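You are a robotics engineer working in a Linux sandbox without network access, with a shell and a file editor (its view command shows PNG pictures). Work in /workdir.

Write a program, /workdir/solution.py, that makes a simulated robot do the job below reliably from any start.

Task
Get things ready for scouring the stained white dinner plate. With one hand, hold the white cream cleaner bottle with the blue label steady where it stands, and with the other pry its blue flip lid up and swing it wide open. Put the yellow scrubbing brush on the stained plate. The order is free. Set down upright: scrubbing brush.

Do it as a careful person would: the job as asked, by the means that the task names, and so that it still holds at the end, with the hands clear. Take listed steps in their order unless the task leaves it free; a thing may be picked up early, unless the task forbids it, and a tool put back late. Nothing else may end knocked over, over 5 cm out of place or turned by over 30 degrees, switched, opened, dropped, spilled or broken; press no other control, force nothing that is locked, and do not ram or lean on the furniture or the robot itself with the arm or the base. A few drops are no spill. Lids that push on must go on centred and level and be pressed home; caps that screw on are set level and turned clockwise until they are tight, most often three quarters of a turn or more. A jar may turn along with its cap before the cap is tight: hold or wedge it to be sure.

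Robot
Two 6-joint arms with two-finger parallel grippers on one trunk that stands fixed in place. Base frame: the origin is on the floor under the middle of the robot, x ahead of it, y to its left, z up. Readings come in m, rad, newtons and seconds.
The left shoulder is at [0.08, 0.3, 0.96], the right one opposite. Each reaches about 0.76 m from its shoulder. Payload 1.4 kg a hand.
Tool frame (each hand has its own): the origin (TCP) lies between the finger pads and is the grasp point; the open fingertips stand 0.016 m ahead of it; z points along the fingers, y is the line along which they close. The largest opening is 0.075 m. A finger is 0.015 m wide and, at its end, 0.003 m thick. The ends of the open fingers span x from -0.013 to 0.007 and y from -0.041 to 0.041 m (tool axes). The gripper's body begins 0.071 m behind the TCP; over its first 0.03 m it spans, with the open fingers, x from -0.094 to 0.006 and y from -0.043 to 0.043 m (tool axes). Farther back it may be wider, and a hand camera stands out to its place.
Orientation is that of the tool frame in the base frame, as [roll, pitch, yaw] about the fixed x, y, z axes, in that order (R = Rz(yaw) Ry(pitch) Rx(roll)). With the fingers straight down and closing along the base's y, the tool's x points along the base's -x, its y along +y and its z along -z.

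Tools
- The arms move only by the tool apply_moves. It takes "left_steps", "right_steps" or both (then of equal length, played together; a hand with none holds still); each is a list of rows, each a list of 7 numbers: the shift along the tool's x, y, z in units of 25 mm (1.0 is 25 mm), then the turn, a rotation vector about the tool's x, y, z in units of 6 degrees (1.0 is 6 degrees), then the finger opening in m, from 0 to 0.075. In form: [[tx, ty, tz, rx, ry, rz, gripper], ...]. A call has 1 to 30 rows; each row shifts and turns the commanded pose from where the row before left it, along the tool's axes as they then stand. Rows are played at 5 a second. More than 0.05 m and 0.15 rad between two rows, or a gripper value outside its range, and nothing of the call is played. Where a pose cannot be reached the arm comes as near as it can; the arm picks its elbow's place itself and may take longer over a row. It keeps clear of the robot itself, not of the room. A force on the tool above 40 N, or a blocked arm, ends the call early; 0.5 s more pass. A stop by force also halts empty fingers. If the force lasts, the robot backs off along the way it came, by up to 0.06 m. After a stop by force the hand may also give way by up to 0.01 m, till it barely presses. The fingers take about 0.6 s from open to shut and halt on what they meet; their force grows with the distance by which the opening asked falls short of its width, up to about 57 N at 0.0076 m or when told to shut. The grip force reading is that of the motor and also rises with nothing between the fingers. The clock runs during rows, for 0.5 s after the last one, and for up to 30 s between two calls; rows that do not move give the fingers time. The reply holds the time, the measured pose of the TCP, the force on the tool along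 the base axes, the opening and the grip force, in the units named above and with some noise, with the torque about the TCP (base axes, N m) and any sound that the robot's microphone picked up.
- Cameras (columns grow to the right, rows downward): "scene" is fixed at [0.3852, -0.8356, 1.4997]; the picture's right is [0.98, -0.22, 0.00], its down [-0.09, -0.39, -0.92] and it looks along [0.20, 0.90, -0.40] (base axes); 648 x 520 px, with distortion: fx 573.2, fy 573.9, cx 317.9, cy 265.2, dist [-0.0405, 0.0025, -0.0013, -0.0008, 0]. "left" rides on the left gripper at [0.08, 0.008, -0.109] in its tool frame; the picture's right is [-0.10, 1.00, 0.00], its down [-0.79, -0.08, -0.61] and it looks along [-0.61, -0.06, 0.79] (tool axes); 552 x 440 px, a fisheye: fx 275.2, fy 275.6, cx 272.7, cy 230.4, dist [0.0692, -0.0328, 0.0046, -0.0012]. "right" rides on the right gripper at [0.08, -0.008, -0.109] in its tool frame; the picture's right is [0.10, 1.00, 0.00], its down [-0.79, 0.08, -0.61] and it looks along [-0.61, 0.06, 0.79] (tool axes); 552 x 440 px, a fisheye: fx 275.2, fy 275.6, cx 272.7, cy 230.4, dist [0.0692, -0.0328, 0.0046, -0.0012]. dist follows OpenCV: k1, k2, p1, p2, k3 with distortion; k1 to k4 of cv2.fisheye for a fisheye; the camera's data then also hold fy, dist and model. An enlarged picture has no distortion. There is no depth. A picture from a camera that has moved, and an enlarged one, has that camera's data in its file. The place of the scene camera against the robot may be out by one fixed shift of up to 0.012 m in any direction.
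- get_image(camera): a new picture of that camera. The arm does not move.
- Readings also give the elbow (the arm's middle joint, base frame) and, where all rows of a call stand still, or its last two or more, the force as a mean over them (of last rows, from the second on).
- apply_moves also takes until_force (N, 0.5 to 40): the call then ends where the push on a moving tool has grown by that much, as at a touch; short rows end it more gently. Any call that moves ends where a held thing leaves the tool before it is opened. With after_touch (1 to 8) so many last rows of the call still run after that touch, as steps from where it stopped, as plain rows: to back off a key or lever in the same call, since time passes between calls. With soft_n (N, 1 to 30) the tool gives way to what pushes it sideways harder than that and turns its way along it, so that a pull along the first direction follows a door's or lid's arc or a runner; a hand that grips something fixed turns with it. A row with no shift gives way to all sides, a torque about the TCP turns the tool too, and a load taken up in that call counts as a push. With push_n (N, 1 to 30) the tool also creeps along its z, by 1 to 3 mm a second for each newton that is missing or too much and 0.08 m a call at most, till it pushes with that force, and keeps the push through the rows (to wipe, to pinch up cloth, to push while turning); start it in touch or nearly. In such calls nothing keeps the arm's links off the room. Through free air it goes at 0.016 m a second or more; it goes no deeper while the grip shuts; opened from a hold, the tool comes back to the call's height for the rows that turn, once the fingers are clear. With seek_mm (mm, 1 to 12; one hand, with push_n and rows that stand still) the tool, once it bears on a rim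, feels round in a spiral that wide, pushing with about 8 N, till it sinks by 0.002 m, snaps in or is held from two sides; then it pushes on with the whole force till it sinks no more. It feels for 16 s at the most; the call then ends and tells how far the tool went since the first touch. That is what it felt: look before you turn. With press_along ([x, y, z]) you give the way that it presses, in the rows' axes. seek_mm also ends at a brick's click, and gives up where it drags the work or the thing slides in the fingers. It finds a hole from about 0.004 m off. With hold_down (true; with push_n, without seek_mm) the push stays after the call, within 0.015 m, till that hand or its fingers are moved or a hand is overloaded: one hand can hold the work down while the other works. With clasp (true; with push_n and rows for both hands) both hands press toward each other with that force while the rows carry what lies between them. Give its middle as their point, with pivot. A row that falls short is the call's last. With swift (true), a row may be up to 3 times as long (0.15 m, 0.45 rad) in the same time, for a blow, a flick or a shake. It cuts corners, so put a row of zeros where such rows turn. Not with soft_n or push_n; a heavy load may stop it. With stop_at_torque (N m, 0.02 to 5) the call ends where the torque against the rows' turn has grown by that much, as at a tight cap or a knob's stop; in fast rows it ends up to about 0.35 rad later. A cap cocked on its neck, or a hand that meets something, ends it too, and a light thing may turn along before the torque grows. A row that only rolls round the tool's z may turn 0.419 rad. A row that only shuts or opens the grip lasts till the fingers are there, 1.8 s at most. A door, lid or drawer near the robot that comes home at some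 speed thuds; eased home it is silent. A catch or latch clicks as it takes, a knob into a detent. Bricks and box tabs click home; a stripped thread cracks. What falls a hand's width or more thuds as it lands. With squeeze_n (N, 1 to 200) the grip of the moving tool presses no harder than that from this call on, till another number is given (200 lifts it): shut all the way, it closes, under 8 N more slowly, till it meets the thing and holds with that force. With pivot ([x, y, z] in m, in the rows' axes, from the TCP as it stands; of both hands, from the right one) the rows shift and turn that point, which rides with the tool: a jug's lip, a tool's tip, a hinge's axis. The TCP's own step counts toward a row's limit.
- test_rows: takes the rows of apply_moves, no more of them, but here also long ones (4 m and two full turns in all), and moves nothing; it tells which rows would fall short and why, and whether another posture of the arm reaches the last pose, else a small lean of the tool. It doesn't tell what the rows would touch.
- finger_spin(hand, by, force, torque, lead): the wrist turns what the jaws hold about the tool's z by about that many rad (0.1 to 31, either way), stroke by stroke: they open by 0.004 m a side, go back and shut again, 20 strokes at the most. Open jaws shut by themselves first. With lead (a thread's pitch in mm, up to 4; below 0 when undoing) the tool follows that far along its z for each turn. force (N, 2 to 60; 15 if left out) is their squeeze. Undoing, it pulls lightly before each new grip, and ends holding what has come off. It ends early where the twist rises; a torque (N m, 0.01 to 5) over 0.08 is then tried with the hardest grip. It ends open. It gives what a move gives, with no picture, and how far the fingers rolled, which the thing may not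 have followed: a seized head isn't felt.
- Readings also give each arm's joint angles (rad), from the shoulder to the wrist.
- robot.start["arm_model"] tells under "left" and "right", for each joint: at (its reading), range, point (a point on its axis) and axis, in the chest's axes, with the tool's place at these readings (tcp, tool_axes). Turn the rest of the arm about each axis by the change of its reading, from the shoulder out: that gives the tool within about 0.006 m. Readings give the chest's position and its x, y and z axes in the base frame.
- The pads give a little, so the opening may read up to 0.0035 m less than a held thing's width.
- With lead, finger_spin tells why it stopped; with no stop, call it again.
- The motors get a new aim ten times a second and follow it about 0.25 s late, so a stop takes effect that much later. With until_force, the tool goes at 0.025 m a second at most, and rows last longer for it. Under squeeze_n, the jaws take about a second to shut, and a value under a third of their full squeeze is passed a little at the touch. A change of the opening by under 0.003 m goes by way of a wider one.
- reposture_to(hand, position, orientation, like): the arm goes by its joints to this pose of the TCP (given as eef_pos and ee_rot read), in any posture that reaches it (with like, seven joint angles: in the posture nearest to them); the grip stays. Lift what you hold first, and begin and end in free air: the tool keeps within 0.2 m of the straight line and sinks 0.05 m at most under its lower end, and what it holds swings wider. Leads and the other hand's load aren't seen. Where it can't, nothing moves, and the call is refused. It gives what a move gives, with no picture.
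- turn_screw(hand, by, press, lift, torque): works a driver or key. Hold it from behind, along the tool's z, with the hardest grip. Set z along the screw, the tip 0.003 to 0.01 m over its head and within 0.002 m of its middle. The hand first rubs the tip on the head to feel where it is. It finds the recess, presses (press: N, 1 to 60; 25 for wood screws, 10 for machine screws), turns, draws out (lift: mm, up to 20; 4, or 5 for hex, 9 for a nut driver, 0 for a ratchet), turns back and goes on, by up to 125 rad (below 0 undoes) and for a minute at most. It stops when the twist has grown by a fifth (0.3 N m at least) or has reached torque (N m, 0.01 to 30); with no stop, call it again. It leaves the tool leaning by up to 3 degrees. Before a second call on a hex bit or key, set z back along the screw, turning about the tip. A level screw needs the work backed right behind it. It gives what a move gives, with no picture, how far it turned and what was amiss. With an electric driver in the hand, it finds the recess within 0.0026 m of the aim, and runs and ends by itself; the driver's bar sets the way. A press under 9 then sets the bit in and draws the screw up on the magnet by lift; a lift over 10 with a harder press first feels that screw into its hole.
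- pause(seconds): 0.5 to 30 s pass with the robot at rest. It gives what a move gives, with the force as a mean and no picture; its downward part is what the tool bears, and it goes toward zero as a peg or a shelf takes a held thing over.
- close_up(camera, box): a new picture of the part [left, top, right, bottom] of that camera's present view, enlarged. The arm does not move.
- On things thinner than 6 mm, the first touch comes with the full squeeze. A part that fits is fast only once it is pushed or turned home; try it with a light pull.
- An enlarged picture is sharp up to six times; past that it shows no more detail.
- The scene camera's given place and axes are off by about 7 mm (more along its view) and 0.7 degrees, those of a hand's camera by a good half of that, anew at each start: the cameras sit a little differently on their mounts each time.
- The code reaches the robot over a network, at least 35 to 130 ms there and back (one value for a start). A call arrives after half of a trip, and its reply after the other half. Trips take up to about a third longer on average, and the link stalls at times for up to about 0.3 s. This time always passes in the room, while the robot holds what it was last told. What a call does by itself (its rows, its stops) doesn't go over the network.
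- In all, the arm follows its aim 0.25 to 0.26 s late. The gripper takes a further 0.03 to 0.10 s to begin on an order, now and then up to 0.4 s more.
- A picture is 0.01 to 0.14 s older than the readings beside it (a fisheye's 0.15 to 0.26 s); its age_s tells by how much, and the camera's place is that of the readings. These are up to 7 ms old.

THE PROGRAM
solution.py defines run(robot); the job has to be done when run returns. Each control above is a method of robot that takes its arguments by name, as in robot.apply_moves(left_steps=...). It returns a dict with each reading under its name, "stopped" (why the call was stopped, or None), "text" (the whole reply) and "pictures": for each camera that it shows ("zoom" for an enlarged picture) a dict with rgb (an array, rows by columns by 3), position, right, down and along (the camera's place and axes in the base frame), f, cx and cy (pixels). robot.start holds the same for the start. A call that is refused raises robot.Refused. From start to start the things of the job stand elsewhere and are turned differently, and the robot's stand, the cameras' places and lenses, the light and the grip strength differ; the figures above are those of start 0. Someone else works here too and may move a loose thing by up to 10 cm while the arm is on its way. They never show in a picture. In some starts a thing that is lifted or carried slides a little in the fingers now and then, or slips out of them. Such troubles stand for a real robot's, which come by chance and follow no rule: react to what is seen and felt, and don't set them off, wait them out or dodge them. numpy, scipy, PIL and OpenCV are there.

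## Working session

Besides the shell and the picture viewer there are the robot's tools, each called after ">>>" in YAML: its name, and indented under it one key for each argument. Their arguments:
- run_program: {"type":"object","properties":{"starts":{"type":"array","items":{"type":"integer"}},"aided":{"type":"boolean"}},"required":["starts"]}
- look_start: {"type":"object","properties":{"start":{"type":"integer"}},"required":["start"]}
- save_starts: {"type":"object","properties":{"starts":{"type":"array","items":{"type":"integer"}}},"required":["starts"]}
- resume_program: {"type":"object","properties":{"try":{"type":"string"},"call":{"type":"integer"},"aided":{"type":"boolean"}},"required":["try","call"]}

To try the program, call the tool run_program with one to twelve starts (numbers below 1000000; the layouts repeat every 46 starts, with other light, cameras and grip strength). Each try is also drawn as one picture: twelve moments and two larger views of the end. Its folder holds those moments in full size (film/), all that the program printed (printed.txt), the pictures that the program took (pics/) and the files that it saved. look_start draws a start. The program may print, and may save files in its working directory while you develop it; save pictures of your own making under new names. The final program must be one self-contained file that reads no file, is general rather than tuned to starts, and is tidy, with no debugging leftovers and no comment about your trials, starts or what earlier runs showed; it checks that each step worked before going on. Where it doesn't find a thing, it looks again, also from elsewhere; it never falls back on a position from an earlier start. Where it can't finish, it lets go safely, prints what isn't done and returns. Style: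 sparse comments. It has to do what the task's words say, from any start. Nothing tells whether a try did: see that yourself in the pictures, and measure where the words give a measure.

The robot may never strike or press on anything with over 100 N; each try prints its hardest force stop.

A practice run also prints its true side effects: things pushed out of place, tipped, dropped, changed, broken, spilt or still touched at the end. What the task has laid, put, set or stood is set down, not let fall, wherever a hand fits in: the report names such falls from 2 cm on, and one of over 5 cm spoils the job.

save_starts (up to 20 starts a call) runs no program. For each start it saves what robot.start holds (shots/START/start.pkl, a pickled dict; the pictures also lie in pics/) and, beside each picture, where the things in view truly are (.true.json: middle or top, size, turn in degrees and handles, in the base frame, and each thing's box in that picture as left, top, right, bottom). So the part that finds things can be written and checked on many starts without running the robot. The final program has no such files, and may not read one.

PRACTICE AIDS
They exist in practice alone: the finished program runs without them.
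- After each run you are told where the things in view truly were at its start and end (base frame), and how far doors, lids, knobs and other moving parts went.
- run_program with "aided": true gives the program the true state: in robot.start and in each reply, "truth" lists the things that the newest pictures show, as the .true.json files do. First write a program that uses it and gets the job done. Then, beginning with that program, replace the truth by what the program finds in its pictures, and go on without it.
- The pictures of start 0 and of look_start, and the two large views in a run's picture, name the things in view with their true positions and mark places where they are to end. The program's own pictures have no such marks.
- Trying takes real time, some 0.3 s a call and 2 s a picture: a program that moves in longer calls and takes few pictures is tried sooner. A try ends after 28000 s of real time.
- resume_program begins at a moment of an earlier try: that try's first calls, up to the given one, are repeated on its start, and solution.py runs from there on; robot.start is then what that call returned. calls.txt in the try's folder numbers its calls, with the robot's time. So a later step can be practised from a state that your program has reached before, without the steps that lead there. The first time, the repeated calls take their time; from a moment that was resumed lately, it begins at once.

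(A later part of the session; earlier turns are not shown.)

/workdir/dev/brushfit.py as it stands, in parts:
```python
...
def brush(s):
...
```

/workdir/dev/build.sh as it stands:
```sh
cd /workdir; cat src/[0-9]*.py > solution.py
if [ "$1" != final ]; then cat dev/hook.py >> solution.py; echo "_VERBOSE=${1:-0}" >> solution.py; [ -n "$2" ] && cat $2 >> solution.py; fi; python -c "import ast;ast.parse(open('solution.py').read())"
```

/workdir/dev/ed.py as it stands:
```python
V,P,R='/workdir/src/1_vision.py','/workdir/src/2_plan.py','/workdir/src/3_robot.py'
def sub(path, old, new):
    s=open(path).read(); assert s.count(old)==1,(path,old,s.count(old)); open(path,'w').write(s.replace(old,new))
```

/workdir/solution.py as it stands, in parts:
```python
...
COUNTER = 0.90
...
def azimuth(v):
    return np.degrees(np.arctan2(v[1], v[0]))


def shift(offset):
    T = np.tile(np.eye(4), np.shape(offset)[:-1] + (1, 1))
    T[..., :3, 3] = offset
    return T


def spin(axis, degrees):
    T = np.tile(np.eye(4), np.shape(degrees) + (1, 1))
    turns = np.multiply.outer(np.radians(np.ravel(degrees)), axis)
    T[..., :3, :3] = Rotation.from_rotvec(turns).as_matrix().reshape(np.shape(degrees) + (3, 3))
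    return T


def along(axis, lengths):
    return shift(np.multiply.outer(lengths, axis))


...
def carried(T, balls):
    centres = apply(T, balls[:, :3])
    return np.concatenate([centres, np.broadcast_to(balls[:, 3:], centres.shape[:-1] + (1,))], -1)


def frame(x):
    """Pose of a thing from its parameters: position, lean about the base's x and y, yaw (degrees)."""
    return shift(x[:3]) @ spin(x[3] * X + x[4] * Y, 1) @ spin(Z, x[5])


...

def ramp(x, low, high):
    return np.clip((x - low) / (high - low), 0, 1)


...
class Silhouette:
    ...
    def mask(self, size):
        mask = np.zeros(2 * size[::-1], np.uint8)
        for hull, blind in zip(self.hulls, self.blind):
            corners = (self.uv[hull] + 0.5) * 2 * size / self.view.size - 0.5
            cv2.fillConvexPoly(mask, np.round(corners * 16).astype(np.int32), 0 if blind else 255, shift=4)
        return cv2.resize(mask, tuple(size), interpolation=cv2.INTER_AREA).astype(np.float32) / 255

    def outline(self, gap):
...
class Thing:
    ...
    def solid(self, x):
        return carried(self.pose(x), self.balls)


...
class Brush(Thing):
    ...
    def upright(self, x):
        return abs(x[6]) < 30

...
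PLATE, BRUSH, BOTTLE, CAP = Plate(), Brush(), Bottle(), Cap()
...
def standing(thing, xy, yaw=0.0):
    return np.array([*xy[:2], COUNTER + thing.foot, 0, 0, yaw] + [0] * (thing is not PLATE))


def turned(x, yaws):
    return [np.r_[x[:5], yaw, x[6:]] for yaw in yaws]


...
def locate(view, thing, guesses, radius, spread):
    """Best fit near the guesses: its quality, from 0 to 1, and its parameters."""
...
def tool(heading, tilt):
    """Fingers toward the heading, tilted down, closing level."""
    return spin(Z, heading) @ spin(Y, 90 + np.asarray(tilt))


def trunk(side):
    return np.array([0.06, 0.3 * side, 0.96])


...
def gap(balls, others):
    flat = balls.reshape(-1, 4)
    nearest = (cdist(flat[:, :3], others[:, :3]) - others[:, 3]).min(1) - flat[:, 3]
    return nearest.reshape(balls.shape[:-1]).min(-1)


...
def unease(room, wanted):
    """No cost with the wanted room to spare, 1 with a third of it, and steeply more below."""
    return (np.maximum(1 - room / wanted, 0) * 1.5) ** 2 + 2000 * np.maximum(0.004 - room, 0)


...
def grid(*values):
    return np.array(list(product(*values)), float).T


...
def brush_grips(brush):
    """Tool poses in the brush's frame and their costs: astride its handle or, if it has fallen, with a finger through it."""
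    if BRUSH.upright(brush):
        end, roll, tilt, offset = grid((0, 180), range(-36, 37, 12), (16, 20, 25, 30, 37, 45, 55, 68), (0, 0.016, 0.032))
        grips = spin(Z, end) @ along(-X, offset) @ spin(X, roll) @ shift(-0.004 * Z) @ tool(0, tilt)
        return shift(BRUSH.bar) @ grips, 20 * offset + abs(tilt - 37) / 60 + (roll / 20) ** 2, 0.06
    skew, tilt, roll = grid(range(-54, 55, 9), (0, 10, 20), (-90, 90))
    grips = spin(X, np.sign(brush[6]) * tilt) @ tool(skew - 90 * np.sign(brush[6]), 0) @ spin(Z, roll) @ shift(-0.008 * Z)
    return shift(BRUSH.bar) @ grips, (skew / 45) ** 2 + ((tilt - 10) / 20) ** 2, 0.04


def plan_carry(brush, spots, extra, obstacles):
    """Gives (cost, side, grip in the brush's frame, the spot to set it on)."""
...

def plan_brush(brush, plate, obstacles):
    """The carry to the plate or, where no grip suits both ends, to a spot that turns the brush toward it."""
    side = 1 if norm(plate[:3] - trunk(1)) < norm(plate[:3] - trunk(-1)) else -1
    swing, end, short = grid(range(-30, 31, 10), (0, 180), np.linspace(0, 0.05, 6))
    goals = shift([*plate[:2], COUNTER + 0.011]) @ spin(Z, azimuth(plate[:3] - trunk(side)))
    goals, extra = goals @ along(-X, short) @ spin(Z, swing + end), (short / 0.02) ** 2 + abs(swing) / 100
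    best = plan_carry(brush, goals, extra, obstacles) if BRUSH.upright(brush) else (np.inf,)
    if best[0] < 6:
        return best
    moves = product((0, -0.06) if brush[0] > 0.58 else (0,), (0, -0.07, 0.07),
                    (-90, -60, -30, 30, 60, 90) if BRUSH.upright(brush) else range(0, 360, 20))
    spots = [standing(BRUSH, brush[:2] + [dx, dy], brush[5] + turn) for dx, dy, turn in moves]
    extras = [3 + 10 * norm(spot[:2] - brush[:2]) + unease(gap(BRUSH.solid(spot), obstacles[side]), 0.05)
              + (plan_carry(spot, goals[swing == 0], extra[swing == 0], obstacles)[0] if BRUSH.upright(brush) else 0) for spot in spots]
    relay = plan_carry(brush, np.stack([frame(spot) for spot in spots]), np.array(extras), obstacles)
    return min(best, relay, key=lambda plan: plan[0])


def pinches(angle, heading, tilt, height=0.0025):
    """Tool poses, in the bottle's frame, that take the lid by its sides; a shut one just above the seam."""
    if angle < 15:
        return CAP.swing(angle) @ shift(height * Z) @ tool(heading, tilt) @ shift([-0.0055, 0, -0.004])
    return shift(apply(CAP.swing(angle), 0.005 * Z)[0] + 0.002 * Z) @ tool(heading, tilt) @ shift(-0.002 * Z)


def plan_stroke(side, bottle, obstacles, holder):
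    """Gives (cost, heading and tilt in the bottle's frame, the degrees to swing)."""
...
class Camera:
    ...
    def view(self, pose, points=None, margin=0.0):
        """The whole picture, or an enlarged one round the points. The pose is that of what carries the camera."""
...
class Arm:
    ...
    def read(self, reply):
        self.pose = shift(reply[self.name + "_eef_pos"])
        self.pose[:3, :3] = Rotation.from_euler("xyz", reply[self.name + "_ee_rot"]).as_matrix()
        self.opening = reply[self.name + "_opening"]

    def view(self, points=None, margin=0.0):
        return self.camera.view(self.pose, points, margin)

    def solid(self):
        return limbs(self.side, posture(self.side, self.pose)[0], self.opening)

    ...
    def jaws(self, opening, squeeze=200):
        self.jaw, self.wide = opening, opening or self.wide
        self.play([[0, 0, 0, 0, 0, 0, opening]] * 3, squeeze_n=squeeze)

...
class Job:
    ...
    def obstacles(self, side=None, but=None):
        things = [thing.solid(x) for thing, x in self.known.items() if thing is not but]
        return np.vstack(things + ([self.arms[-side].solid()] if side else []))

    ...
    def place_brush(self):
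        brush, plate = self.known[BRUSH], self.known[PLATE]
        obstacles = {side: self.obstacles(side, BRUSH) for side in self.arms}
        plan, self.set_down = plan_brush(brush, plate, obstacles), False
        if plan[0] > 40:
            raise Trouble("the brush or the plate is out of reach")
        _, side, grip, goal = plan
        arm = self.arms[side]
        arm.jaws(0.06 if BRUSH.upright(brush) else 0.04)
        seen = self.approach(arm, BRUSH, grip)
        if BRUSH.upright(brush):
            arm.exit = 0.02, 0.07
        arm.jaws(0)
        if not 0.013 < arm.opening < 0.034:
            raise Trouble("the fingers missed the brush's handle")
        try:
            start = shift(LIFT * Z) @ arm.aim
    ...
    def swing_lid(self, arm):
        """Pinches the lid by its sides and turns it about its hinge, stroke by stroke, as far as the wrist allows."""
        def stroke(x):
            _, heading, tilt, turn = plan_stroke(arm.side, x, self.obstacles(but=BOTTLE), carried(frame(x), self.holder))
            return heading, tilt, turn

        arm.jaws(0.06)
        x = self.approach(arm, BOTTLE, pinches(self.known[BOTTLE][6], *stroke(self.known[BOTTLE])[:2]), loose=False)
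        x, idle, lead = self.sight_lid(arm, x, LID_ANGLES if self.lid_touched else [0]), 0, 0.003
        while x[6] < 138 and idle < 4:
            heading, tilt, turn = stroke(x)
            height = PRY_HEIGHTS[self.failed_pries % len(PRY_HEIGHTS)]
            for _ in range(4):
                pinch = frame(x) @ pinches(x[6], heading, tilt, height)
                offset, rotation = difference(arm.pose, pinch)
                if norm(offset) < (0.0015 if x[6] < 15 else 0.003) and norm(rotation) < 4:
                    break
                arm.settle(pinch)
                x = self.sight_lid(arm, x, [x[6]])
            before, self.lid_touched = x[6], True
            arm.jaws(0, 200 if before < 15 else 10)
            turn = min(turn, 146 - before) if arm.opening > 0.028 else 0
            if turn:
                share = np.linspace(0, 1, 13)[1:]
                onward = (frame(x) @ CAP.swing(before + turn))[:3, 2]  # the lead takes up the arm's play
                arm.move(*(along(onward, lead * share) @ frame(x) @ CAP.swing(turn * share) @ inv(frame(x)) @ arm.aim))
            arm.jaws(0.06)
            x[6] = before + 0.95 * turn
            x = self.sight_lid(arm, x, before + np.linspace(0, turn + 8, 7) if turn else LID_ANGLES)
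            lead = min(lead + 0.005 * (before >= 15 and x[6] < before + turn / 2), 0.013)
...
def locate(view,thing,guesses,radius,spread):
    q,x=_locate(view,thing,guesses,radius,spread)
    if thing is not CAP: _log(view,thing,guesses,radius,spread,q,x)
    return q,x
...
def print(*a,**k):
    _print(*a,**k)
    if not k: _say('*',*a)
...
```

```bash
cd /workdir && python dev/sum.py 043
```

```text
145(7) |brush 7.2 1 h0 t30 r0 J26 |brush 3.8 -1 h4 t20 r12 J26 |hold 16.0 -1 h108 t-26 r0 z-34 |hold 8.8 1 h-7 t12 r0 z-107 |hold 7.1 1 h0 t12 r0 z-107 |hold 6.1 1 h0 t12 r0 z-107 |hold 4.7 1 h0 t12 r0 z-107 J45 |hold 14.5 1 h-7 t12 r0 z-107 J46 0/0 J39 15/18 14/18 13/18 J39 37/42 39/42 J40 50/54 51/54 J40 61/64 62/64 J40 68/73 70/73 J40 77/83 78/83 80/83 J40 90/98 J40 100/111 J40 107/122 J40 117/132 117/133 J40 130/143 130/144 J40 140/150 S151/150
163(25) |brush 6.7 -1 h-12 t16 r-36 J25 |hold 12.6 -1 h-36 t-26 r0 z-34 |hold 6.3 -1 h-14 t4 r0 z-89 |hold 3.6 -1 h-7 t4 r0 z-89 |hold 2.1 -1 h0 t4 r0 z-89 J46 0/0 J39 0/0 J39 25/24 23/24 24/24 J40 48/47 36/47 43/47 44/47 J40 67/69 65/69 62/69 J40 88/93 90/93 91/93 J40 112/115 115/115 116/115 J40 138/139 S143/140
165(27) |brush 8.2 -1 h170 t13 r-36 J25 !c61   ['right : row 1 (row 1: the arm is stretched; short by 0.0 m and 0.052 rad)'] !c62   ['right : row 8 (row 8: the arm is stretched; short by 0.011 m and 0.0 rad)'] |hold 30.0 |hold 30.0 |hold 30.0 |hold 30.0 |hold 13.2 -1 h120 t-26 r0 z-34 |hold 11.0 -1 h132 t-26 r0 z-34 |hold 6.4 1 h0 t12 r0 z-107 J47 |hold 14.8 -1 h108 t-26 r0 z-34 28Boq0.43 J54 0/0 J39 22/23 21/23 20/23 J41 55/58 56/58 J38 79/81 80/81 J36 105/103 104/103 105/103 J36 127/120 124/120 J37 138/133 S134/133 J47 S133/133
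171(33) |brush 3.4 -1 h-169 t23 r24 J26 |hold 16.5 -1 h96 t-26 r0 z-34 |hold 14.0 -1 h108 t-26 r0 z-34 |hold 13.0 -1 h108 t-26 r0 z-34 |hold 13.2 -1 h108 t-26 r0 z-34 |hold 7.4 1 h0 t12 r0 z-107 J54 0/0 J39 0/0 J39 5/7 9/7 8/7 10/7 J39 43/44 42/44 39/44 41/44 J37 82/86 85/86 J35 116/117 118/117 119/117 J37 141/137 S139/137
173(35) |brush 4.4 1 h0 t25 r0 J25 |brush 1.1 -1 h0 t25 r0 J26 |hold 9.9 -1 h7 t4 r0 z-89 J46 0/0 J0 0/0 J39 17/24 11/0 6/0 5/0 J39 27/26 28/25 J40 49/43 43/43 39/43 50/43 48/43 40/43 38/43 36/43 J40 56/73 58/73 60/73 J40 88/91 89/91 J40 118/122 119/122 120/122 J40 151/149 !c370   ['left : row 6 (row 6: joint 4 at its end ; short by 0.01 m and 0.0 rad)'] S150/149
176(38) |brush 6.2 -1 h180 t37 r0 J25 |brush 3.3 1 h4 t20 r12 J26 |hold 10.6 -1 h48 t-26 r0 z-34 J49 0/0 J39 36/37 J40 68/72 70/72 J38 96/95 95/95 J38 118/115 116/115 J38 133/128 J39 143/138 S142/138
178(40) |brush 0.9 -1 h180 t30 r0 J25 |hold 11.9 -1 h120 t-26 r0 z-34 J39 0/0 J39 22/22 21/22 19/22 20/22 J40 49/51 J40 84/84 82/84 J38 117/113 114/113 115/113 J38 143/137 S139/137
183(45) |brush 6.7 -1 h173 t15 r-24 J26 |hold 1.9 1 h180 t4 r0 z-89 J45 0/0 J39 32/36 34/36 35/36 34/36 J40 47/58 53/58 54/58 J40 85/82 84/82 82/82 80/82 J40 112/106 109/106 108/106 J40 142/139 S142/139
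```

```bash
cd /workdir && python - <<'EOF'
import sys,re; sys.path.insert(0,'dev')
from ed import *
s=open(P).read()
a=s.index('def plan_brush'); b=s.index('def pinches')
new='''def plan_relay(brush, turns, obstacles, onward):
    """The carry to a free spot close by; onward gives the cost of going on from a spot."""
    pulls = (0, -0.06) if brush[0] > 0.58 else (0,)
    spots = [standing(BRUSH, brush[:2] + [dx, dy], brush[5] + turn)
             for dx, dy, turn in product(pulls, (0, -0.07, 0.07), turns)]
    crowding = [max(unease(gap(BRUSH.solid(spot), others), 0.05) for others in obstacles.values()) for spot in spots]
    extra = np.add([3 + 10 * norm(spot[:2] - brush[:2]) + onward(spot) for spot in spots], crowding)
    return plan_carry(brush, np.stack([frame(spot) for spot in spots]), extra, obstacles)


def plan_brush(brush, plate, obstacles):
    """The carry to the plate or, where no grip suits both ends, to a spot that stands or turns the brush for it."""
    if not BRUSH.upright(brush):
        return plan_relay(brush, range(0, 360, 20), obstacles, lambda spot: 0)
    outward = min((plate[:3] - trunk(side) for side in (1, -1)), key=norm)
    swing, end, short = grid(range(-30, 31, 10), (0, 180), np.linspace(0, 0.05, 6))
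    goals = shift([*plate[:2], COUNTER + 0.011]) @ spin(Z, azimuth(outward)) @ along(-X, short) @ spin(Z, swing + end)
    extra = (short / 0.02) ** 2 + abs(swing) / 100
    direct = plan_carry(brush, goals, extra, obstacles)
    if direct[0] < 6:
        return direct
    relay = plan_relay(brush, (-90, -60, -30, 30, 60, 90), obstacles,
                       lambda spot: plan_carry(spot, goals[swing == 0], extra[swing == 0], obstacles)[0])
    return direct if direct[0] <= relay[0] else relay


'''
open(P,'w').write(s[:a]+new+s[b:])
sub(R,"arm.jaws(0.06 if BRUSH.upright(brush) else 0.04)","arm.jaws(brush_grips(brush)[2])")
sub(R,"while x[6] < 138 and idle < 4:","while x[6] < 143 and idle < 4:")
sub(R,"turn = min(turn, 146 - before)","turn = min(turn, 152 - before)")
EOF
bash dev/build.sh final; awk 'length>120 {print NR": "length": "$0}' solution.py
```

```text
122: 123:         return np.r_[np.clip(uv.min(0) - r, 0, self.size - 24), np.clip(uv.max(0) + r, 24, self.size)].astype(int).tolist()
176: 124:         """Samples along the edge, a gap (m) apart, each as two vertices, the share of the second and the outward normal."""
204: 128:             maps[step] = [cv2.resize(m, tuple(size), interpolation=cv2.INTER_AREA) for m in (tone * view.clear, 1 - view.clear)]
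213: 130:         inner, outer, lost = (cv2.matchTemplate(*pair, cv2.TM_CCORR) for pair in ((shown, mask), (shown, around), (hidden, mask)))
297: 122:     """Its x runs along the handle toward the point; the origin lies under its middle. A seventh parameter is its roll."""
490: 126:                 + [[-0.0435, 0, -0.125, 0.033], [0.08, 0, -0.109, 0.022], [0.05, 0, -0.115, 0.012], [0.02, 0, -0.115, 0.014]])
573: 125:     """Tool poses in the brush's frame and their costs: astride its handle or, if it has fallen, with a finger through it."""
575: 121:         end, roll, tilt, offset = grid((0, 180), range(-36, 37, 12), (16, 20, 25, 30, 37, 45, 55, 68), (0, 0.016, 0.032))
579: 122:     grips = spin(X, np.sign(brush[6]) * tilt) @ tool(skew - 90 * np.sign(brush[6]), 0) @ spin(Z, roll) @ shift(-0.008 * Z)
760: 126:             rows += [[*(offset / n @ spin(rotation, k / n)[:3, :3] / 0.025), *(rotation / n / 6), self.jaw] for k in range(n)]
769: 121:         """Goes there, shakes off the joints' friction and makes up for the rest, but does not bear on what blocks it."""
880: 124:         quality, now = locate(view, thing, turned(x, x[5] + np.array([0, -20, 20])), 0.11, [0.1, 0.1, 0.004, 1, 1, 10, 0.2])
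1034: 121:             _, heading, tilt, turn = plan_stroke(arm.side, x, self.obstacles(but=BOTTLE), carried(frame(x), self.holder))
```

```bash
cd /workdir && python - <<'EOF'
import sys,re; sys.path.insert(0,'dev')
from ed import *
sub(V,'''        return np.r_[np.clip(uv.min(0) - r, 0, self.size - 24), np.clip(uv.max(0) + r, 24, self.size)].astype(int).tolist()
''','''        corners = np.clip(uv.min(0) - r, 0, self.size - 24), np.clip(uv.max(0) + r, 24, self.size)
        return np.hstack(corners).astype(int).tolist()
''')
sub(V,'"""Samples along the edge, a gap (m) apart, each as two vertices, the share of the second and the outward normal."""',
 '"""Samples along the edge, a gap (m) apart: two vertices, the share of the second and the outward normal."""')
sub(V,'''            maps[step] = [cv2.resize(m, tuple(size), interpolation=cv2.INTER_AREA) for m in (tone * view.clear, 1 - view.clear)]
''','''            maps[step] = [shrink(tone * view.clear, size), shrink(1 - view.clear, size)]
''')
sub(V,'''        return cv2.resize(mask, tuple(size), interpolation=cv2.INTER_AREA).astype(np.float32) / 255
''','''        return shrink(mask, size).astype(np.float32) / 255
''')
sub(V,'''def ramp(x, low, high):''','''def shrink(image, size):
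    return cv2.resize(image, tuple(size), interpolation=cv2.INTER_AREA)


def ramp(x, low, high):''')
sub(V,'''        inner, outer, lost = (cv2.matchTemplate(*pair, cv2.TM_CCORR) for pair in ((shown, mask), (shown, around), (hidden, mask)))
''','''        inner, outer, lost = (cv2.matchTemplate(image, template, cv2.TM_CCORR)
                              for image, template in ((shown, mask), (shown, around), (hidden, mask)))
''')
sub(V,'"""Its x runs along the handle toward the point; the origin lies under its middle. A seventh parameter is its roll."""',
 '"""The origin lies under its middle and x runs toward its point. A seventh parameter is its roll."""')
sub(P,'''                + [[-0.0435, 0, -0.125, 0.033], [0.08, 0, -0.109, 0.022], [0.05, 0, -0.115, 0.012], [0.02, 0, -0.115, 0.014]])''',
'''                + [[-0.0435, 0, -0.125, 0.033], [0.02, 0, -0.115, 0.014]]
                + [[0.05, 0, -0.115, 0.012], [0.08, 0, -0.109, 0.022]])''')
sub(P,'''    """Tool poses in the brush's frame and their costs: astride its handle or, if it has fallen, with a finger through it."""
    if BRUSH.upright(brush):
        end, roll, tilt, offset = grid((0, 180), range(-36, 37, 12), (16, 20, 25, 30, 37, 45, 55, 68), (0, 0.016, 0.032))
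''','''    """Tool poses in the brush's frame, costs and opening: astride its handle or, if fallen, a finger through it."""
    if BRUSH.upright(brush):
        tilts = 16, 20, 25, 30, 37, 45, 55, 68
        end, roll, tilt, offset = grid((0, 180), range(-36, 37, 12), tilts, (0, 0.016, 0.032))
''')
sub(P,'''    skew, tilt, roll = grid(range(-54, 55, 9), (0, 10, 20), (-90, 90))
    grips = spin(X, np.sign(brush[6]) * tilt) @ tool(skew - 90 * np.sign(brush[6]), 0) @ spin(Z, roll) @ shift(-0.008 * Z)
''','''    way, (skew, tilt, roll) = np.sign(brush[6]), grid(range(-54, 55, 9), (0, 10, 20), (-90, 90))
    grips = spin(X, way * tilt) @ tool(skew - 90 * way, 0) @ spin(Z, roll) @ shift(-0.008 * Z)
''')
sub(R,'''            rows += [[*(offset / n @ spin(rotation, k / n)[:3, :3] / 0.025), *(rotation / n / 6), self.jaw] for k in range(n)]
''','''            shifts = offset / n @ spin(rotation, np.arange(n) / n)[:, :3, :3]
            rows += [[*(row / 0.025), *(rotation / n / 6), self.jaw] for row in shifts]
''')
sub(R,'"""Goes there, shakes off the joints\' friction and makes up for the rest, but does not bear on what blocks it."""',
 '"""Goes there, shakes off the joints\' friction and makes up for the rest, without bearing on anything."""')
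sub(R,'''        quality, now = locate(view, thing, turned(x, x[5] + np.array([0, -20, 20])), 0.11, [0.1, 0.1, 0.004, 1, 1, 10, 0.2])
''','''        guesses = turned(x, x[5] + np.array([0, -20, 20]))
        quality, now = locate(view, thing, guesses, 0.11, [0.1, 0.1, 0.004, 1, 1, 10, 0.2])
''')
sub(R,'''            _, heading, tilt, turn = plan_stroke(arm.side, x, self.obstacles(but=BOTTLE), carried(frame(x), self.holder))
            return heading, tilt, turn
''','''            return plan_stroke(arm.side, x, self.obstacles(but=BOTTLE), carried(frame(x), self.holder))[1:]
''')
EOF
bash dev/build.sh final; awk 'length>120 {print NR": "length": "$0}' solution.py
python - <<'EOF'
import sys; sys.path.insert(0,'/workdir')
import numpy as np, solution as S
o=np.array([.03,-.02,.05]);r=np.array([10.,-20,5]);n=4
a=np.array([o/n@S.spin(r,k/n)[:3,:3] for k in range(n)]);b=o/n@S.spin(r,np.arange(n)/n)[:,:3,:3]
print(abs(a-b).max(),b.shape)
EOF
bash dev/build.sh 0; sed -n 1,30p dev/t6.py; python -m pyflakes src/*.py 2>&1 | head -3
```

```text
0.0 (4, 3)
from util import *
from lay import LAY
import time;np.set_printoptions(suppress=True)
def ht(G): return round(azimuth(G[:3,2])),round(np.degrees(np.arcsin(-G[2,2])))
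for s,T in LAY.items():
    if any(a.isdigit() for a in sys.argv[1:]) and str(s) not in sys.argv: continue
    t0=time.time();b,r,p=(truex(T,k) for k in(BOTTLE,BRUSH,PLATE));o=f'{s:2d}'
    P=(0,) if 'h' in sys.argv else plan_brush(r,p,{g:np.vstack([BOTTLE.solid(b),PLATE.solid(p),limbs(-g,posture(-g,shift([.27,-.3*g,1.15])@tool(25*g,48))[0],OPEN)]) for g in(1,-1)})
    o+=f' br {P[0]:.1f}'
    if len(P)>1: o+=f' {"RL"[P[1]>0]} t{ht(P[2])[1]} roll{np.degrees(np.arcsin(P[2][2,1])):.0f} off{abs(P[2][0,3]+.0096)*1000:.0f} sh{np.linalg.norm(P[3][:2,3]-p[:2])*1000:.0f}'
    if len(P)>1 and P[3][2,3]<0.905: o+=f' via {parameters(P[3])[[0,1,5]].round(2)} from {r[[0,1,5]].round(2)}'
    if 'b' in sys.argv: print(o,f'{time.time()-t0:.1f}s') if P[0]>4 else 0;continue
    obs=np.vstack([PLATE.solid(p),BRUSH.solid(np.r_[p[:2],0.91,0,0,0,0])])
    H=plan_hold(b,obs);o=o+f'| hold {H[0]:.1f}'
    if H[1]:
        side=H[1];h,t=ht(H[2]);o+=f' {"RL"[side>0]} d{wrap(2*h)/2:.0f} t{t} z{H[2][2,3]*1000:.0f} |'
        hol=limbs(side,posture(side,frame(b)@H[2])[0],0.046)
        for a in(0,60,112):
            b[6]=a;c,h,t,d=plan_stroke(-side,b,obs,hol);g=min(gap(limbs(-side,posture(-side,frame(b)@CAP.swing(u)@pinches(a,h,t))[0],w),hol) for u,w in((0,.06),(d,.06)));o+=f' {c:.1f} g{g*1000:.0f} {"BF"[int(h>0)]}{abs(h)-90:.0f} t{t:.0f} +{d};'
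    print(o,f'{time.time()-t0:.1f}s')
python3.13: No module named pyflakes
```

>>> run_program:
  starts: [184,185,186,187,188,189,190,192,193,194,195,196]
  aided: true

```text
start 184: the program ran to its end; ended at 241 s after 168 calls; force stops 0; side effects: none; picture: runs/044_start184/film.png
truly, at the start (base frame, m): cream cleaner middle [0.458, 0.198, 1.003], turned -83.0 degrees; cream cleaner flip lid middle [0.458, 0.198, 1.11], turned to -0.0 degrees (shut 0.0, open 150.0); scrubbing brush middle [0.485, -0.124, 0.942], turned 72.0 degrees; dinner plate middle [0.725, -0.1, 0.912], turned 107.0 degrees; dishwasher power button middle [0.395, 0.28, 0.771], slid to -0.0 (shut 0.0, open 0.002); dishwasher program dial middle [0.386, 0.22, 0.777], turned to 0.0 degrees (shut 0.0, open 240.0); dishwasher start button middle [0.395, -0.06, 0.771], slid to -0.0 (shut 0.0, open 0.002); middle cupboard drawer middle [0.606, -0.386, 0.771], slid to 0.0 (shut 0.0, open 0.473); teaspoon middle [0.65, -0.55, 0.907], turned -90.0 degrees
truly, at the end (base frame, m): cream cleaner middle [0.458, 0.198, 1.003], turned -83.0 degrees; cream cleaner flip lid middle [0.497, 0.203, 1.114], turned to 147.9 degrees (shut 0.0, open 150.0); scrubbing brush middle [0.732, -0.098, 0.948], turned 15.0 degrees; dinner plate middle [0.727, -0.099, 0.912], turned 108.0 degrees; dishwasher program dial middle [0.386, 0.22, 0.777], turned to 0.0 degrees (shut 0.0, open 240.0)
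truly, parts that move: cream cleaner flip lid turns from 0 (shut) to 150 (open) degrees: -0 at the start, -0 to 147.9 on the way, 147.9 at the end; dishwasher power button slides from 0 (shut) to 2 (open) mm: -0 at the start, -0 to -0 on the way, -0 at the end; dishwasher program dial turns from 0 (shut) to 240 (open) degrees: 0 at the start, 0 to 0 on the way, 0 at the end; dishwasher start button slides from 0 (shut) to 2 (open) mm: -0 at the start, -0 to -0 on the way, -0 at the end; middle cupboard drawer slides from 0 (shut) to 473 (open) mm: 0 at the start, 0 to 0 on the way, 0 at the end

start 185: the program ran to its end; ended at 295 s after 206 calls; force stops 0; side effects: none; picture: runs/044_start185/film.png
truly, at the start (base frame, m): cream cleaner middle [0.497, 0.098, 1.003], turned 26.0 degrees; cream cleaner flip lid middle [0.497, 0.098, 1.11], turned to -0.0 degrees (shut 0.0, open 150.0); scrubbing brush middle [0.562, -0.091, 0.942], turned 33.0 degrees; dinner plate middle [0.82, -0.229, 0.912], turned -90.0 degrees; dishwasher start button middle [0.445, -0.26, 0.771], slid to -0.0 (shut 0.0, open 0.002); dishwasher power button middle [0.445, 0.08, 0.771], slid to -0.0 (shut 0.0, open 0.002); dishwasher program dial middle [0.436, 0.02, 0.777], turned to 0.0 degrees (shut 0.0, open 240.0)
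truly, at the end (base frame, m): cream cleaner middle [0.496, 0.101, 1.003], turned 26.0 degrees; cream cleaner flip lid middle [0.479, 0.136, 1.114], turned to 150.0 degrees (shut 0.0, open 150.0); scrubbing brush middle [0.789, -0.231, 0.956], turned 5.0 degrees; dinner plate middle [0.82, -0.229, 0.912], turned -90.0 degrees; dishwasher start button middle [0.445, -0.26, 0.771], slid to -0.0 (shut 0.0, open 0.002)
truly, parts that move: cream cleaner flip lid turns from 0 (shut) to 150 (open) degrees: -0 at the start, -0 to 150 on the way, 150 at the end; dishwasher start button slides from 0 (shut) to 2 (open) mm: -0 at the start, -0 to -0 on the way, -0 at the end; dishwasher power button slides from 0 (shut) to 2 (open) mm: -0 at the start, -0 to -0 on the way, -0 at the end; dishwasher program dial turns from 0 (shut) to 240 (open) degrees: 0 at the start, 0 to 0 on the way, 0 at the end
the brush has been moved

start 186: the program ran to its end; ended at 293 s after 187 calls; force stops 0; side effects: none; picture: runs/044_start186/film.png
truly, at the start (base frame, m): cream cleaner middle [0.592, 0.163, 1.003], turned 71.0 degrees; cream cleaner flip lid middle [0.592, 0.163, 1.11], turned to -0.0 degrees (shut 0.0, open 150.0); scrubbing brush middle [0.549, -0.143, 0.942], turned -46.0 degrees; dinner plate middle [0.823, -0.181, 0.912], turned -78.0 degrees; dishwasher start button middle [0.495, -0.21, 0.771], slid to -0.0 (shut 0.0, open 0.002); dishwasher power button middle [0.495, 0.13, 0.771], slid to -0.0 (shut 0.0, open 0.002); dishwasher program dial middle [0.486, 0.07, 0.777], turned to 0.0 degrees (shut 0.0, open 240.0); middle cupboard drawer middle [0.706, -0.536, 0.771], slid to 0.0 (shut 0.0, open 0.473)
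truly, at the end (base frame, m): cream cleaner middle [0.591, 0.165, 1.003], turned 71.0 degrees; cream cleaner flip lid middle [0.554, 0.177, 1.114], turned to 148.7 degrees (shut 0.0, open 150.0); scrubbing brush middle [0.798, -0.184, 0.956], turned -4.0 degrees; dinner plate middle [0.823, -0.181, 0.912], turned -78.0 degrees
truly, parts that move: cream cleaner flip lid turns from 0 (shut) to 150 (open) degrees: -0 at the start, -0 to 148.7 on the way, 148.7 at the end; dishwasher start button slides from 0 (shut) to 2 (open) mm: -0 at the start, -0 to -0 on the way, -0 at the end; dishwasher power button slides from 0 (shut) to 2 (open) mm: -0 at the start, -0 to -0 on the way, -0 at the end; dishwasher program dial turns from 0 (shut) to 240 (open) degrees: 0 at the start, 0 to 0 on the way, 0 at the end; middle cupboard drawer slides from 0 (shut) to 473 (open) mm: 0 at the start, 0 to 0 on the way, 0 at the end

start 187: the program ran to its end; ended at 287 s after 240 calls; force stops 0; side effects: scrubbing brush tipped; scrubbing brush was dropped, not set down; scrubbing brush was let fall 6 cm into its place; picture: runs/044_start187/film.png
truly, at the start (base frame, m): cream cleaner middle [0.498, 0.051, 1.003], turned 23.0 degrees; cream cleaner flip lid middle [0.498, 0.051, 1.11], turned to -0.0 degrees (shut 0.0, open 150.0); scrubbing brush middle [0.434, -0.127, 0.942], turned -58.0 degrees; dinner plate middle [0.72, -0.077, 0.912], turned -90.0 degrees; dishwasher power button middle [0.345, 0.18, 0.771], slid to -0.0 (shut 0.0, open 0.002); dishwasher program dial middle [0.336, 0.12, 0.777], turned to 0.0 degrees (shut 0.0, open 240.0); dishwasher start button middle [0.345, -0.16, 0.771], slid to -0.0 (shut 0.0, open 0.002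); middle cupboard drawer middle [0.556, -0.486, 0.771], slid to 0.0 (shut 0.0, open 0.473); teaspoon middle [0.6, -0.65, 0.907], turned -90.0 degrees
truly, at the end (base frame, m): cream cleaner middle [0.498, 0.052, 1.003], turned 23.0 degrees; cream cleaner flip lid middle [0.482, 0.089, 1.114], turned to 150.0 degrees (shut 0.0, open 150.0); scrubbing brush middle [0.499, -0.088, 0.926], turned -29.0 degrees; dinner plate middle [0.72, -0.077, 0.912], turned -90.0 degrees; dishwasher start button middle [0.345, -0.16, 0.771], slid to -0.0 (shut 0.0, open 0.002); dishwasher power button middle [0.345, 0.18, 0.771], slid to -0.0 (shut 0.0, open 0.002); dishwasher program dial middle [0.336, 0.12, 0.777], turned to 0.0 degrees (shut 0.0, open 240.0)
truly, parts that move: cream cleaner flip lid turns from 0 (shut) to 150 (open) degrees: -0 at the start, -0 to 150 on the way, 150 at the end; dishwasher power button slides from 0 (shut) to 2 (open) mm: -0 at the start, -0 to -0 on the way, -0 at the end; dishwasher program dial turns from 0 (shut) to 240 (open) degrees: 0 at the start, 0 to 0 on the way, 0 at the end; dishwasher start button slides from 0 (shut) to 2 (open) mm: -0 at the start, -0 to -0 on the way, -0 at the end; middle cupboard drawer slides from 0 (shut) to 473 (open) mm: 0 at the start, 0 to 0 on the way, 0 at the end
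the left hand was stopped: stopped in row 3 (left hand): the held thing left the tool; the commanded pose is now the measured one
the brush or the plate is out of reach
the brush or the plate is out of reach
the brush or the plate is out of reach
the brush or the plate is out of reach
the brush or the plate is out of reach
the brush or the plate is out of reach
Not done: the brush does not stand on the plate.

start 188: the program ran to its end; ended at 373 s after 259 calls; force stops 0; side effects: none; picture: runs/044_start188/film.png
truly, at the start (base frame, m): cream cleaner middle [0.602, 0.1, 1.003], turned 18.0 degrees; cream cleaner flip lid middle [0.602, 0.1, 1.11], turned to -0.0 degrees (shut 0.0, open 150.0); scrubbing brush middle [0.507, -0.074, 0.942], turned 43.0 degrees; dinner plate middle [0.77, -0.271, 0.912], turned -90.0 degrees; dishwasher start button middle [0.395, -0.31, 0.771], slid to -0.0 (shut 0.0, open 0.002); dishwasher power button middle [0.395, 0.03, 0.771], slid to -0.0 (shut 0.0, open 0.002); dishwasher program dial middle [0.386, -0.03, 0.777], turned to 0.0 degrees (shut 0.0, open 240.0); dishwasher tablet middle [0.629, 0.603, 0.903], turned -126.0 degrees; washing-up liquid bottle middle [0.754, 0.444, 0.966], turned -135.0 degrees; striped dishcloth middle [0.714, 0.534, 0.922], its own corners [[0.71, 0.453, 0.913], [0.708, 0.455, 0.91], [0.713, 0.452, 0.924], [0.712, 0.452, 0.918]], 27% lying open; checked tea towel middle [0.749, 0.504, 0.903], its own corners [[0.77, 0.353, 0.899], [0.769, 0.355, 0.896], [0.771, 0.35, 0.926], [0.771, 0.348, 0.921]], 27% lying open; bottle cap middle [0.756, 0.444, 1.019], turned -135.0 degrees; pull nozzle middle [0.756, 0.444, 1.037], slid to -0.0 (shut 0.0, open 0.004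); dishwasher tablet middle [0.655, 0.654, 0.904], turned -126.0 degrees; scouring sponge middle [0.792, 0.5, 0.922]; sink plug middle [0.792, 0.5, 0.948], turned -133.0 degrees
truly, at the end (base frame, m): cream cleaner middle [0.598, 0.112, 1.003], turned 20.0 degrees; cream cleaner flip lid middle [0.584, 0.149, 1.114], turned to 150.0 degrees (shut 0.0, open 150.0); scrubbing brush middle [0.5, -0.089, 0.942], turned 53.0 degrees; dinner plate middle [0.77, -0.271, 0.912], turned -90.0 degrees; dishwasher start button middle [0.395, -0.31, 0.771], slid to -0.0 (shut 0.0, open 0.002)
truly, parts that move: cream cleaner flip lid turns from 0 (shut) to 150 (open) degrees: -0 at the start, -0 to 150 on the way, 150 at the end; dishwasher start button slides from 0 (shut) to 2 (open) mm: -0 at the start, -0 to -0 on the way, -0 at the end; dishwasher power button slides from 0 (shut) to 2 (open) mm: -0 at the start, -0 to -0 on the way, -0 at the end; dishwasher program dial turns from 0 (shut) to 240 (open) degrees: 0 at the start, 0 to 0 on the way, 0 at the end; pull nozzle slides from 0 (shut) to 4 (open) mm: -0 at the start, -0 to -0 on the way, -0 at the end
the brush has been moved
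the brush has been moved
the brush has been moved
the right hand was stopped: stopped in row 1 (right hand): the held thing left the tool; the commanded pose is now the measured one
the brush has been moved
the brush has been moved
the brush has been moved
Not done: the brush does not stand on the plate.

start 189: the program ran to its end; ended at 242 s after 166 calls; force stops 0; side effects: none; picture: runs/044_start189/film.png
truly, at the start (base frame, m): cream cleaner middle [0.522, 0.207, 1.003], turned 86.0 degrees; cream cleaner flip lid middle [0.522, 0.207, 1.11], turned to -0.0 degrees (shut 0.0, open 150.0); scrubbing brush middle [0.514, -0.081, 0.942], turned -138.0 degrees; dinner plate middle [0.82, -0.194, 0.912], turned -90.0 degrees; dishwasher power button middle [0.445, 0.28, 0.771], slid to -0.0 (shut 0.0, open 0.002); dishwasher program dial middle [0.436, 0.22, 0.777], turned to 0.0 degrees (shut 0.0, open 240.0); dishwasher start button middle [0.445, -0.06, 0.771], slid to -0.0 (shut 0.0, open 0.002); middle cupboard drawer middle [0.656, -0.386, 0.771], slid to 0.0 (shut 0.0, open 0.473)
truly, at the end (base frame, m): cream cleaner middle [0.522, 0.208, 1.003], turned 86.0 degrees; cream cleaner flip lid middle [0.483, 0.211, 1.114], turned to 150.0 degrees (shut 0.0, open 150.0); scrubbing brush middle [0.783, -0.198, 0.956], turned -172.0 degrees; dinner plate middle [0.82, -0.194, 0.912], turned -90.0 degrees; dishwasher program dial middle [0.436, 0.22, 0.777], turned to 0.0 degrees (shut 0.0, open 240.0)
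truly, parts that move: cream cleaner flip lid turns from 0 (shut) to 150 (open) degrees: -0 at the start, -0 to 150 on the way, 150 at the end; dishwasher power button slides from 0 (shut) to 2 (open) mm: -0 at the start, -0 to -0 on the way, -0 at the end; dishwasher program dial turns from 0 (shut) to 240 (open) degrees: 0 at the start, 0 to 0 on the way, 0 at the end; dishwasher start button slides from 0 (shut) to 2 (open) mm: -0 at the start, -0 to -0 on the way, -0 at the end; middle cupboard drawer slides from 0 (shut) to 473 (open) mm: 0 at the start, 0 to 0 on the way, 0 at the end

start 190: the program ran to its end; ended at 415 s after 287 calls; force stops 0; side effects: none; picture: runs/044_start190/film.png
truly, at the start (base frame, m): cream cleaner middle [0.564, 0.151, 1.003], turned 169.0 degrees; cream cleaner flip lid middle [0.564, 0.151, 1.11], turned to -0.0 degrees (shut 0.0, open 150.0); scrubbing brush middle [0.467, 0.016, 0.942], turned -153.0 degrees; dinner plate middle [0.72, -0.085, 0.912], turned -90.0 degrees; dishwasher program dial middle [0.336, 0.32, 0.777], turned to 0.0 degrees (shut 0.0, open 240.0); dishwasher power button middle [0.345, 0.38, 0.771], slid to -0.0 (shut 0.0, open 0.002); dishwasher start button middle [0.345, 0.04, 0.771], slid to -0.0 (shut 0.0, open 0.002); teaspoon middle [0.6, -0.45, 0.907], turned -90.0 degrees; mug middle [0.6, -0.668, 0.947], turned -90.0 degrees
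truly, at the end (base frame, m): cream cleaner middle [0.565, 0.171, 1.003], turned 171.0 degrees; cream cleaner flip lid middle [0.559, 0.132, 1.114], turned to 148.4 degrees (shut 0.0, open 150.0); scrubbing brush middle [0.715, -0.082, 0.948], turned -165.0 degrees; dinner plate middle [0.72, -0.085, 0.912], turned -90.0 degrees; dishwasher program dial middle [0.336, 0.32, 0.777], turned to 0.0 degrees (shut 0.0, open 240.0); teaspoon middle [0.6, -0.45, 0.907], turned -90.0 degrees
truly, parts that move: cream cleaner flip lid turns from 0 (shut) to 150 (open) degrees: -0 at the start, -0 to 148.4 on the way, 148.4 at the end; dishwasher program dial turns from 0 (shut) to 240 (open) degrees: 0 at the start, 0 to 0 on the way, 0 at the end; dishwasher power button slides from 0 (shut) to 2 (open) mm: -0 at the start, -0 to -0 on the way, -0 at the end; dishwasher start button slides from 0 (shut) to 2 (open) mm: -0 at the start, -0 to -0 on the way, -0 at the end

start 192: the program ran to its end; ended at 372 s after 258 calls; force stops 0; side effects: none; picture: runs/044_start192/film.png
truly, at the start (base frame, m): cream cleaner middle [0.564, 0.148, 1.003], turned -55.0 degrees; cream cleaner flip lid middle [0.564, 0.148, 1.11], turned to -0.0 degrees (shut 0.0, open 150.0); scrubbing brush middle [0.387, -0.137, 0.942], turned -96.0 degrees; dinner plate middle [0.669, -0.16, 0.912], turned 86.0 degrees; dishwasher power button middle [0.345, 0.28, 0.771], slid to -0.0 (shut 0.0, open 0.002); dishwasher program dial middle [0.336, 0.22, 0.777], turned to 0.0 degrees (shut 0.0, open 240.0); teaspoon middle [0.6, -0.55, 0.907], turned -90.0 degrees; middle cupboard drawer middle [0.556, -0.386, 0.771], slid to 0.0 (shut 0.0, open 0.473);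 dishwasher start button middle [0.345, -0.06, 0.771], slid to -0.0 (shut 0.0, open 0.002)
truly, at the end (base frame, m): cream cleaner middle [0.564, 0.147, 1.003], turned -56.0 degrees; cream cleaner flip lid middle [0.597, 0.169, 1.114], turned to 147.3 degrees (shut 0.0, open 150.0); scrubbing brush middle [0.67, -0.166, 0.948], turned -167.0 degrees; dinner plate middle [0.669, -0.16, 0.912], turned 86.0 degrees; dishwasher program dial middle [0.336, 0.22, 0.777], turned to 0.0 degrees (shut 0.0, open 240.0)
truly, parts that move: cream cleaner flip lid turns from 0 (shut) to 150 (open) degrees: -0 at the start, -0 to 147.3 on the way, 147.3 at the end; dishwasher power button slides from 0 (shut) to 2 (open) mm: -0 at the start, -0 to -0 on the way, -0 at the end; dishwasher program dial turns from 0 (shut) to 240 (open) degrees: 0 at the start, 0 to 0 on the way, 0 at the end; middle cupboard drawer slides from 0 (shut) to 473 (open) mm: 0 at the start, 0 to 0 on the way, 0 at the end; dishwasher start button slides from 0 (shut) to 2 (open) mm: -0 at the start, -0 to -0 on the way, -0 at the end

start 193: the program ran to its end; ended at 276 s after 195 calls; force stops 0; side effects: none; picture: runs/044_start193/film.png
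truly, at the start (base frame, m): cream cleaner middle [0.517, 0.169, 1.003], turned -75.0 degrees; cream cleaner flip lid middle [0.517, 0.169, 1.11], turned to -0.0 degrees (shut 0.0, open 150.0); scrubbing brush middle [0.402, -0.146, 0.942], turned 75.0 degrees; dinner plate middle [0.685, -0.246, 0.912], turned -103.0 degrees; dishwasher power button middle [0.345, 0.08, 0.771], slid to -0.0 (shut 0.0, open 0.002); dishwasher start button middle [0.345, -0.26, 0.771], slid to -0.0 (shut 0.0, open 0.002); dishwasher program dial middle [0.336, 0.02, 0.777], turned to 0.0 degrees (shut 0.0, open 240.0); middle cupboard drawer middle [0.556, -0.586, 0.771], slid to 0.0 (shut 0.0, open 0.473); bottle cap middle [0.706, 0.494, 1.019], turned -135.0 degrees; pull nozzle middle [0.706, 0.494, 1.037], slid to -0.0 (shut 0.0, open 0.004); washing-up liquid bottle middle [0.704, 0.494, 0.966], turned -135.0 degrees
truly, at the end (base frame, m): cream cleaner middle [0.514, 0.171, 1.003], turned -78.0 degrees; cream cleaner flip lid middle [0.552, 0.179, 1.115], turned to 146.3 degrees (shut 0.0, open 150.0); scrubbing brush middle [0.686, -0.251, 0.948], turned 4.0 degrees; dinner plate middle [0.685, -0.246, 0.912], turned -102.0 degrees; dishwasher start button middle [0.345, -0.26, 0.771], slid to -0.0 (shut 0.0, open 0.002); dishwasher power button middle [0.345, 0.08, 0.771], slid to -0.0 (shut 0.0, open 0.002)
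truly, parts that move: cream cleaner flip lid turns from 0 (shut) to 150 (open) degrees: -0 at the start, -0 to 146.3 on the way, 146.3 at the end; dishwasher power button slides from 0 (shut) to 2 (open) mm: -0 at the start, -0 to -0 on the way, -0 at the end; dishwasher start button slides from 0 (shut) to 2 (open) mm: -0 at the start, -0 to -0 on the way, -0 at the end; dishwasher program dial turns from 0 (shut) to 240 (open) degrees: 0 at the start, 0 to 0 on the way, 0 at the end; middle cupboard drawer slides from 0 (shut) to 473 (open) mm: 0 at the start, 0 to 0 on the way, 0 at the end; pull nozzle slides from 0 (shut) to 4 (open) mm: -0 at the start, -0 to -0 on the way, -0 at the end

start 194: the program ran to its end; ended at 341 s after 220 calls; force stops 0; side effects: none; picture: runs/044_start194/film.png
truly, at the start (base frame, m): cream cleaner middle [0.602, 0.135, 1.003], turned 11.0 degrees; cream cleaner flip lid middle [0.602, 0.135, 1.11], turned to -0.0 degrees (shut 0.0, open 150.0); scrubbing brush middle [0.629, -0.169, 0.942], turned 87.0 degrees; dinner plate middle [0.82, -0.183, 0.912], turned -90.0 degrees; dishwasher start button middle [0.445, -0.26, 0.771], slid to -0.0 (shut 0.0, open 0.002); dishwasher power button middle [0.445, 0.08, 0.771], slid to -0.0 (shut 0.0, open 0.002); dishwasher program dial middle [0.436, 0.02, 0.777], turned to 0.0 degrees (shut 0.0, open 240.0)
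truly, at the end (base frame, m): cream cleaner middle [0.602, 0.135, 1.003], turned 11.0 degrees; cream cleaner flip lid middle [0.595, 0.174, 1.114], turned to 150.0 degrees (shut 0.0, open 150.0); scrubbing brush middle [0.786, -0.189, 0.956], turned 32.0 degrees; dinner plate middle [0.82, -0.183, 0.912], turned -90.0 degrees; dishwasher start button middle [0.445, -0.26, 0.771], slid to -0.0 (shut 0.0, open 0.002)
truly, parts that move: cream cleaner flip lid turns from 0 (shut) to 150 (open) degrees: -0 at the start, -0 to 150 on the way, 150 at the end; dishwasher start button slides from 0 (shut) to 2 (open) mm: -0 at the start, -0 to -0 on the way, -0 at the end; dishwasher power button slides from 0 (shut) to 2 (open) mm: -0 at the start, -0 to -0 on the way, -0 at the end; dishwasher program dial turns from 0 (shut) to 240 (open) degrees: 0 at the start, 0 to 0 on the way, 0 at the end; pull nozzle slides from 0 (shut) to 4 (open) mm: -0 at the start, -0 to -0 on the way, -0 at the end

start 195: the program ran to its end; ended at 343 s after 233 calls; force stops 0; side effects: none; picture: runs/044_start195/film.png
truly, at the start (base frame, m): cream cleaner middle [0.43, 0.216, 1.003], turned 111.0 degrees; cream cleaner flip lid middle [0.43, 0.216, 1.11], turned to -0.0 degrees (shut 0.0, open 150.0); scrubbing brush middle [0.47, 0.047, 0.942], turned -178.0 degrees; dinner plate middle [0.74, -0.008, 0.912], turned -6.0 degrees; dishwasher power button middle [0.395, 0.23, 0.771], slid to -0.0 (shut 0.0, open 0.002); dishwasher start button middle [0.395, -0.11, 0.771], slid to -0.0 (shut 0.0, open 0.002); dishwasher program dial middle [0.386, 0.17, 0.777], turned to 0.0 degrees (shut 0.0, open 240.0); middle cupboard drawer middle [0.606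, -0.436, 0.771], slid to 0.0 (shut 0.0, open 0.473)
truly, at the end (base frame, m): cream cleaner middle [0.43, 0.215, 1.003], turned 111.0 degrees; cream cleaner flip lid middle [0.393, 0.201, 1.114], turned to 150.0 degrees (shut 0.0, open 150.0); scrubbing brush middle [0.739, -0.01, 0.948], turned -159.0 degrees; dinner plate middle [0.74, -0.008, 0.912], turned -6.0 degrees; dishwasher program dial middle [0.386, 0.17, 0.777], turned to 0.0 degrees (shut 0.0, open 240.0); dishwasher start button middle [0.395, -0.11, 0.771], slid to -0.0 (shut 0.0, open 0.002)
truly, parts that move: cream cleaner flip lid turns from 0 (shut) to 150 (open) degrees: -0 at the start, -0 to 150 on the way, 150 at the end; dishwasher power button slides from 0 (shut) to 2 (open) mm: -0 at the start, -0 to -0 on the way, -0 at the end; dishwasher start button slides from 0 (shut) to 2 (open) mm: -0 at the start, -0 to -0 on the way, -0 at the end; dishwasher program dial turns from 0 (shut) to 240 (open) degrees: 0 at the start, 0 to 0 on the way, 0 at the end; middle cupboard drawer slides from 0 (shut) to 473 (open) mm: 0 at the start, 0 to 0 on the way, 0 at the end
the right hand was stopped: stopped in row 2 (right hand): the held thing left the tool; the commanded pose is now the measured one

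start 196: the program ran to its end; ended at 502 s after 326 calls; force stops 0; side effects: none; picture: runs/044_start196/film.png
truly, at the start (base frame, m): cream cleaner middle [0.609, 0.203, 1.003], turned 84.0 degrees; cream cleaner flip lid middle [0.609, 0.203, 1.11], turned to -0.0 degrees (shut 0.0, open 150.0); scrubbing brush middle [0.512, -0.13, 0.942], turned -144.0 degrees; dinner plate middle [0.82, -0.201, 0.912], turned -90.0 degrees; dishwasher start button middle [0.445, -0.26, 0.771], slid to -0.0 (shut 0.0, open 0.002); dishwasher power button middle [0.445, 0.08, 0.771], slid to -0.0 (shut 0.0, open 0.002); dishwasher program dial middle [0.436, 0.02, 0.777], turned to 0.0 degrees (shut 0.0, open 240.0)
truly, at the end (base frame, m): cream cleaner middle [0.609, 0.201, 1.003], turned 80.0 degrees; cream cleaner flip lid middle [0.57, 0.208, 1.114], turned to 150.0 degrees (shut 0.0, open 150.0); scrubbing brush middle [0.817, -0.201, 0.948], turned -163.0 degrees; dinner plate middle [0.82, -0.201, 0.912], turned -90.0 degrees; dishwasher start button middle [0.445, -0.26, 0.771], slid to -0.0 (shut 0.0, open 0.002)
truly, parts that move: cream cleaner flip lid turns from 0 (shut) to 150 (open) degrees: -0 at the start, -0 to 150 on the way, 150 at the end; dishwasher start button slides from 0 (shut) to 2 (open) mm: -0 at the start, -0 to -0 on the way, -0 at the end; dishwasher power button slides from 0 (shut) to 2 (open) mm: -0 at the start, -0 to -0 on the way, -0 at the end; dishwasher program dial turns from 0 (shut) to 240 (open) degrees: 0 at the start, 0 to 0 on the way, 0 at the end; pull nozzle slides from 0 (shut) to 4 (open) mm: -0 at the start, -0 to -0 on the way, -0 at the end
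the right hand does not see the brush where it was
```

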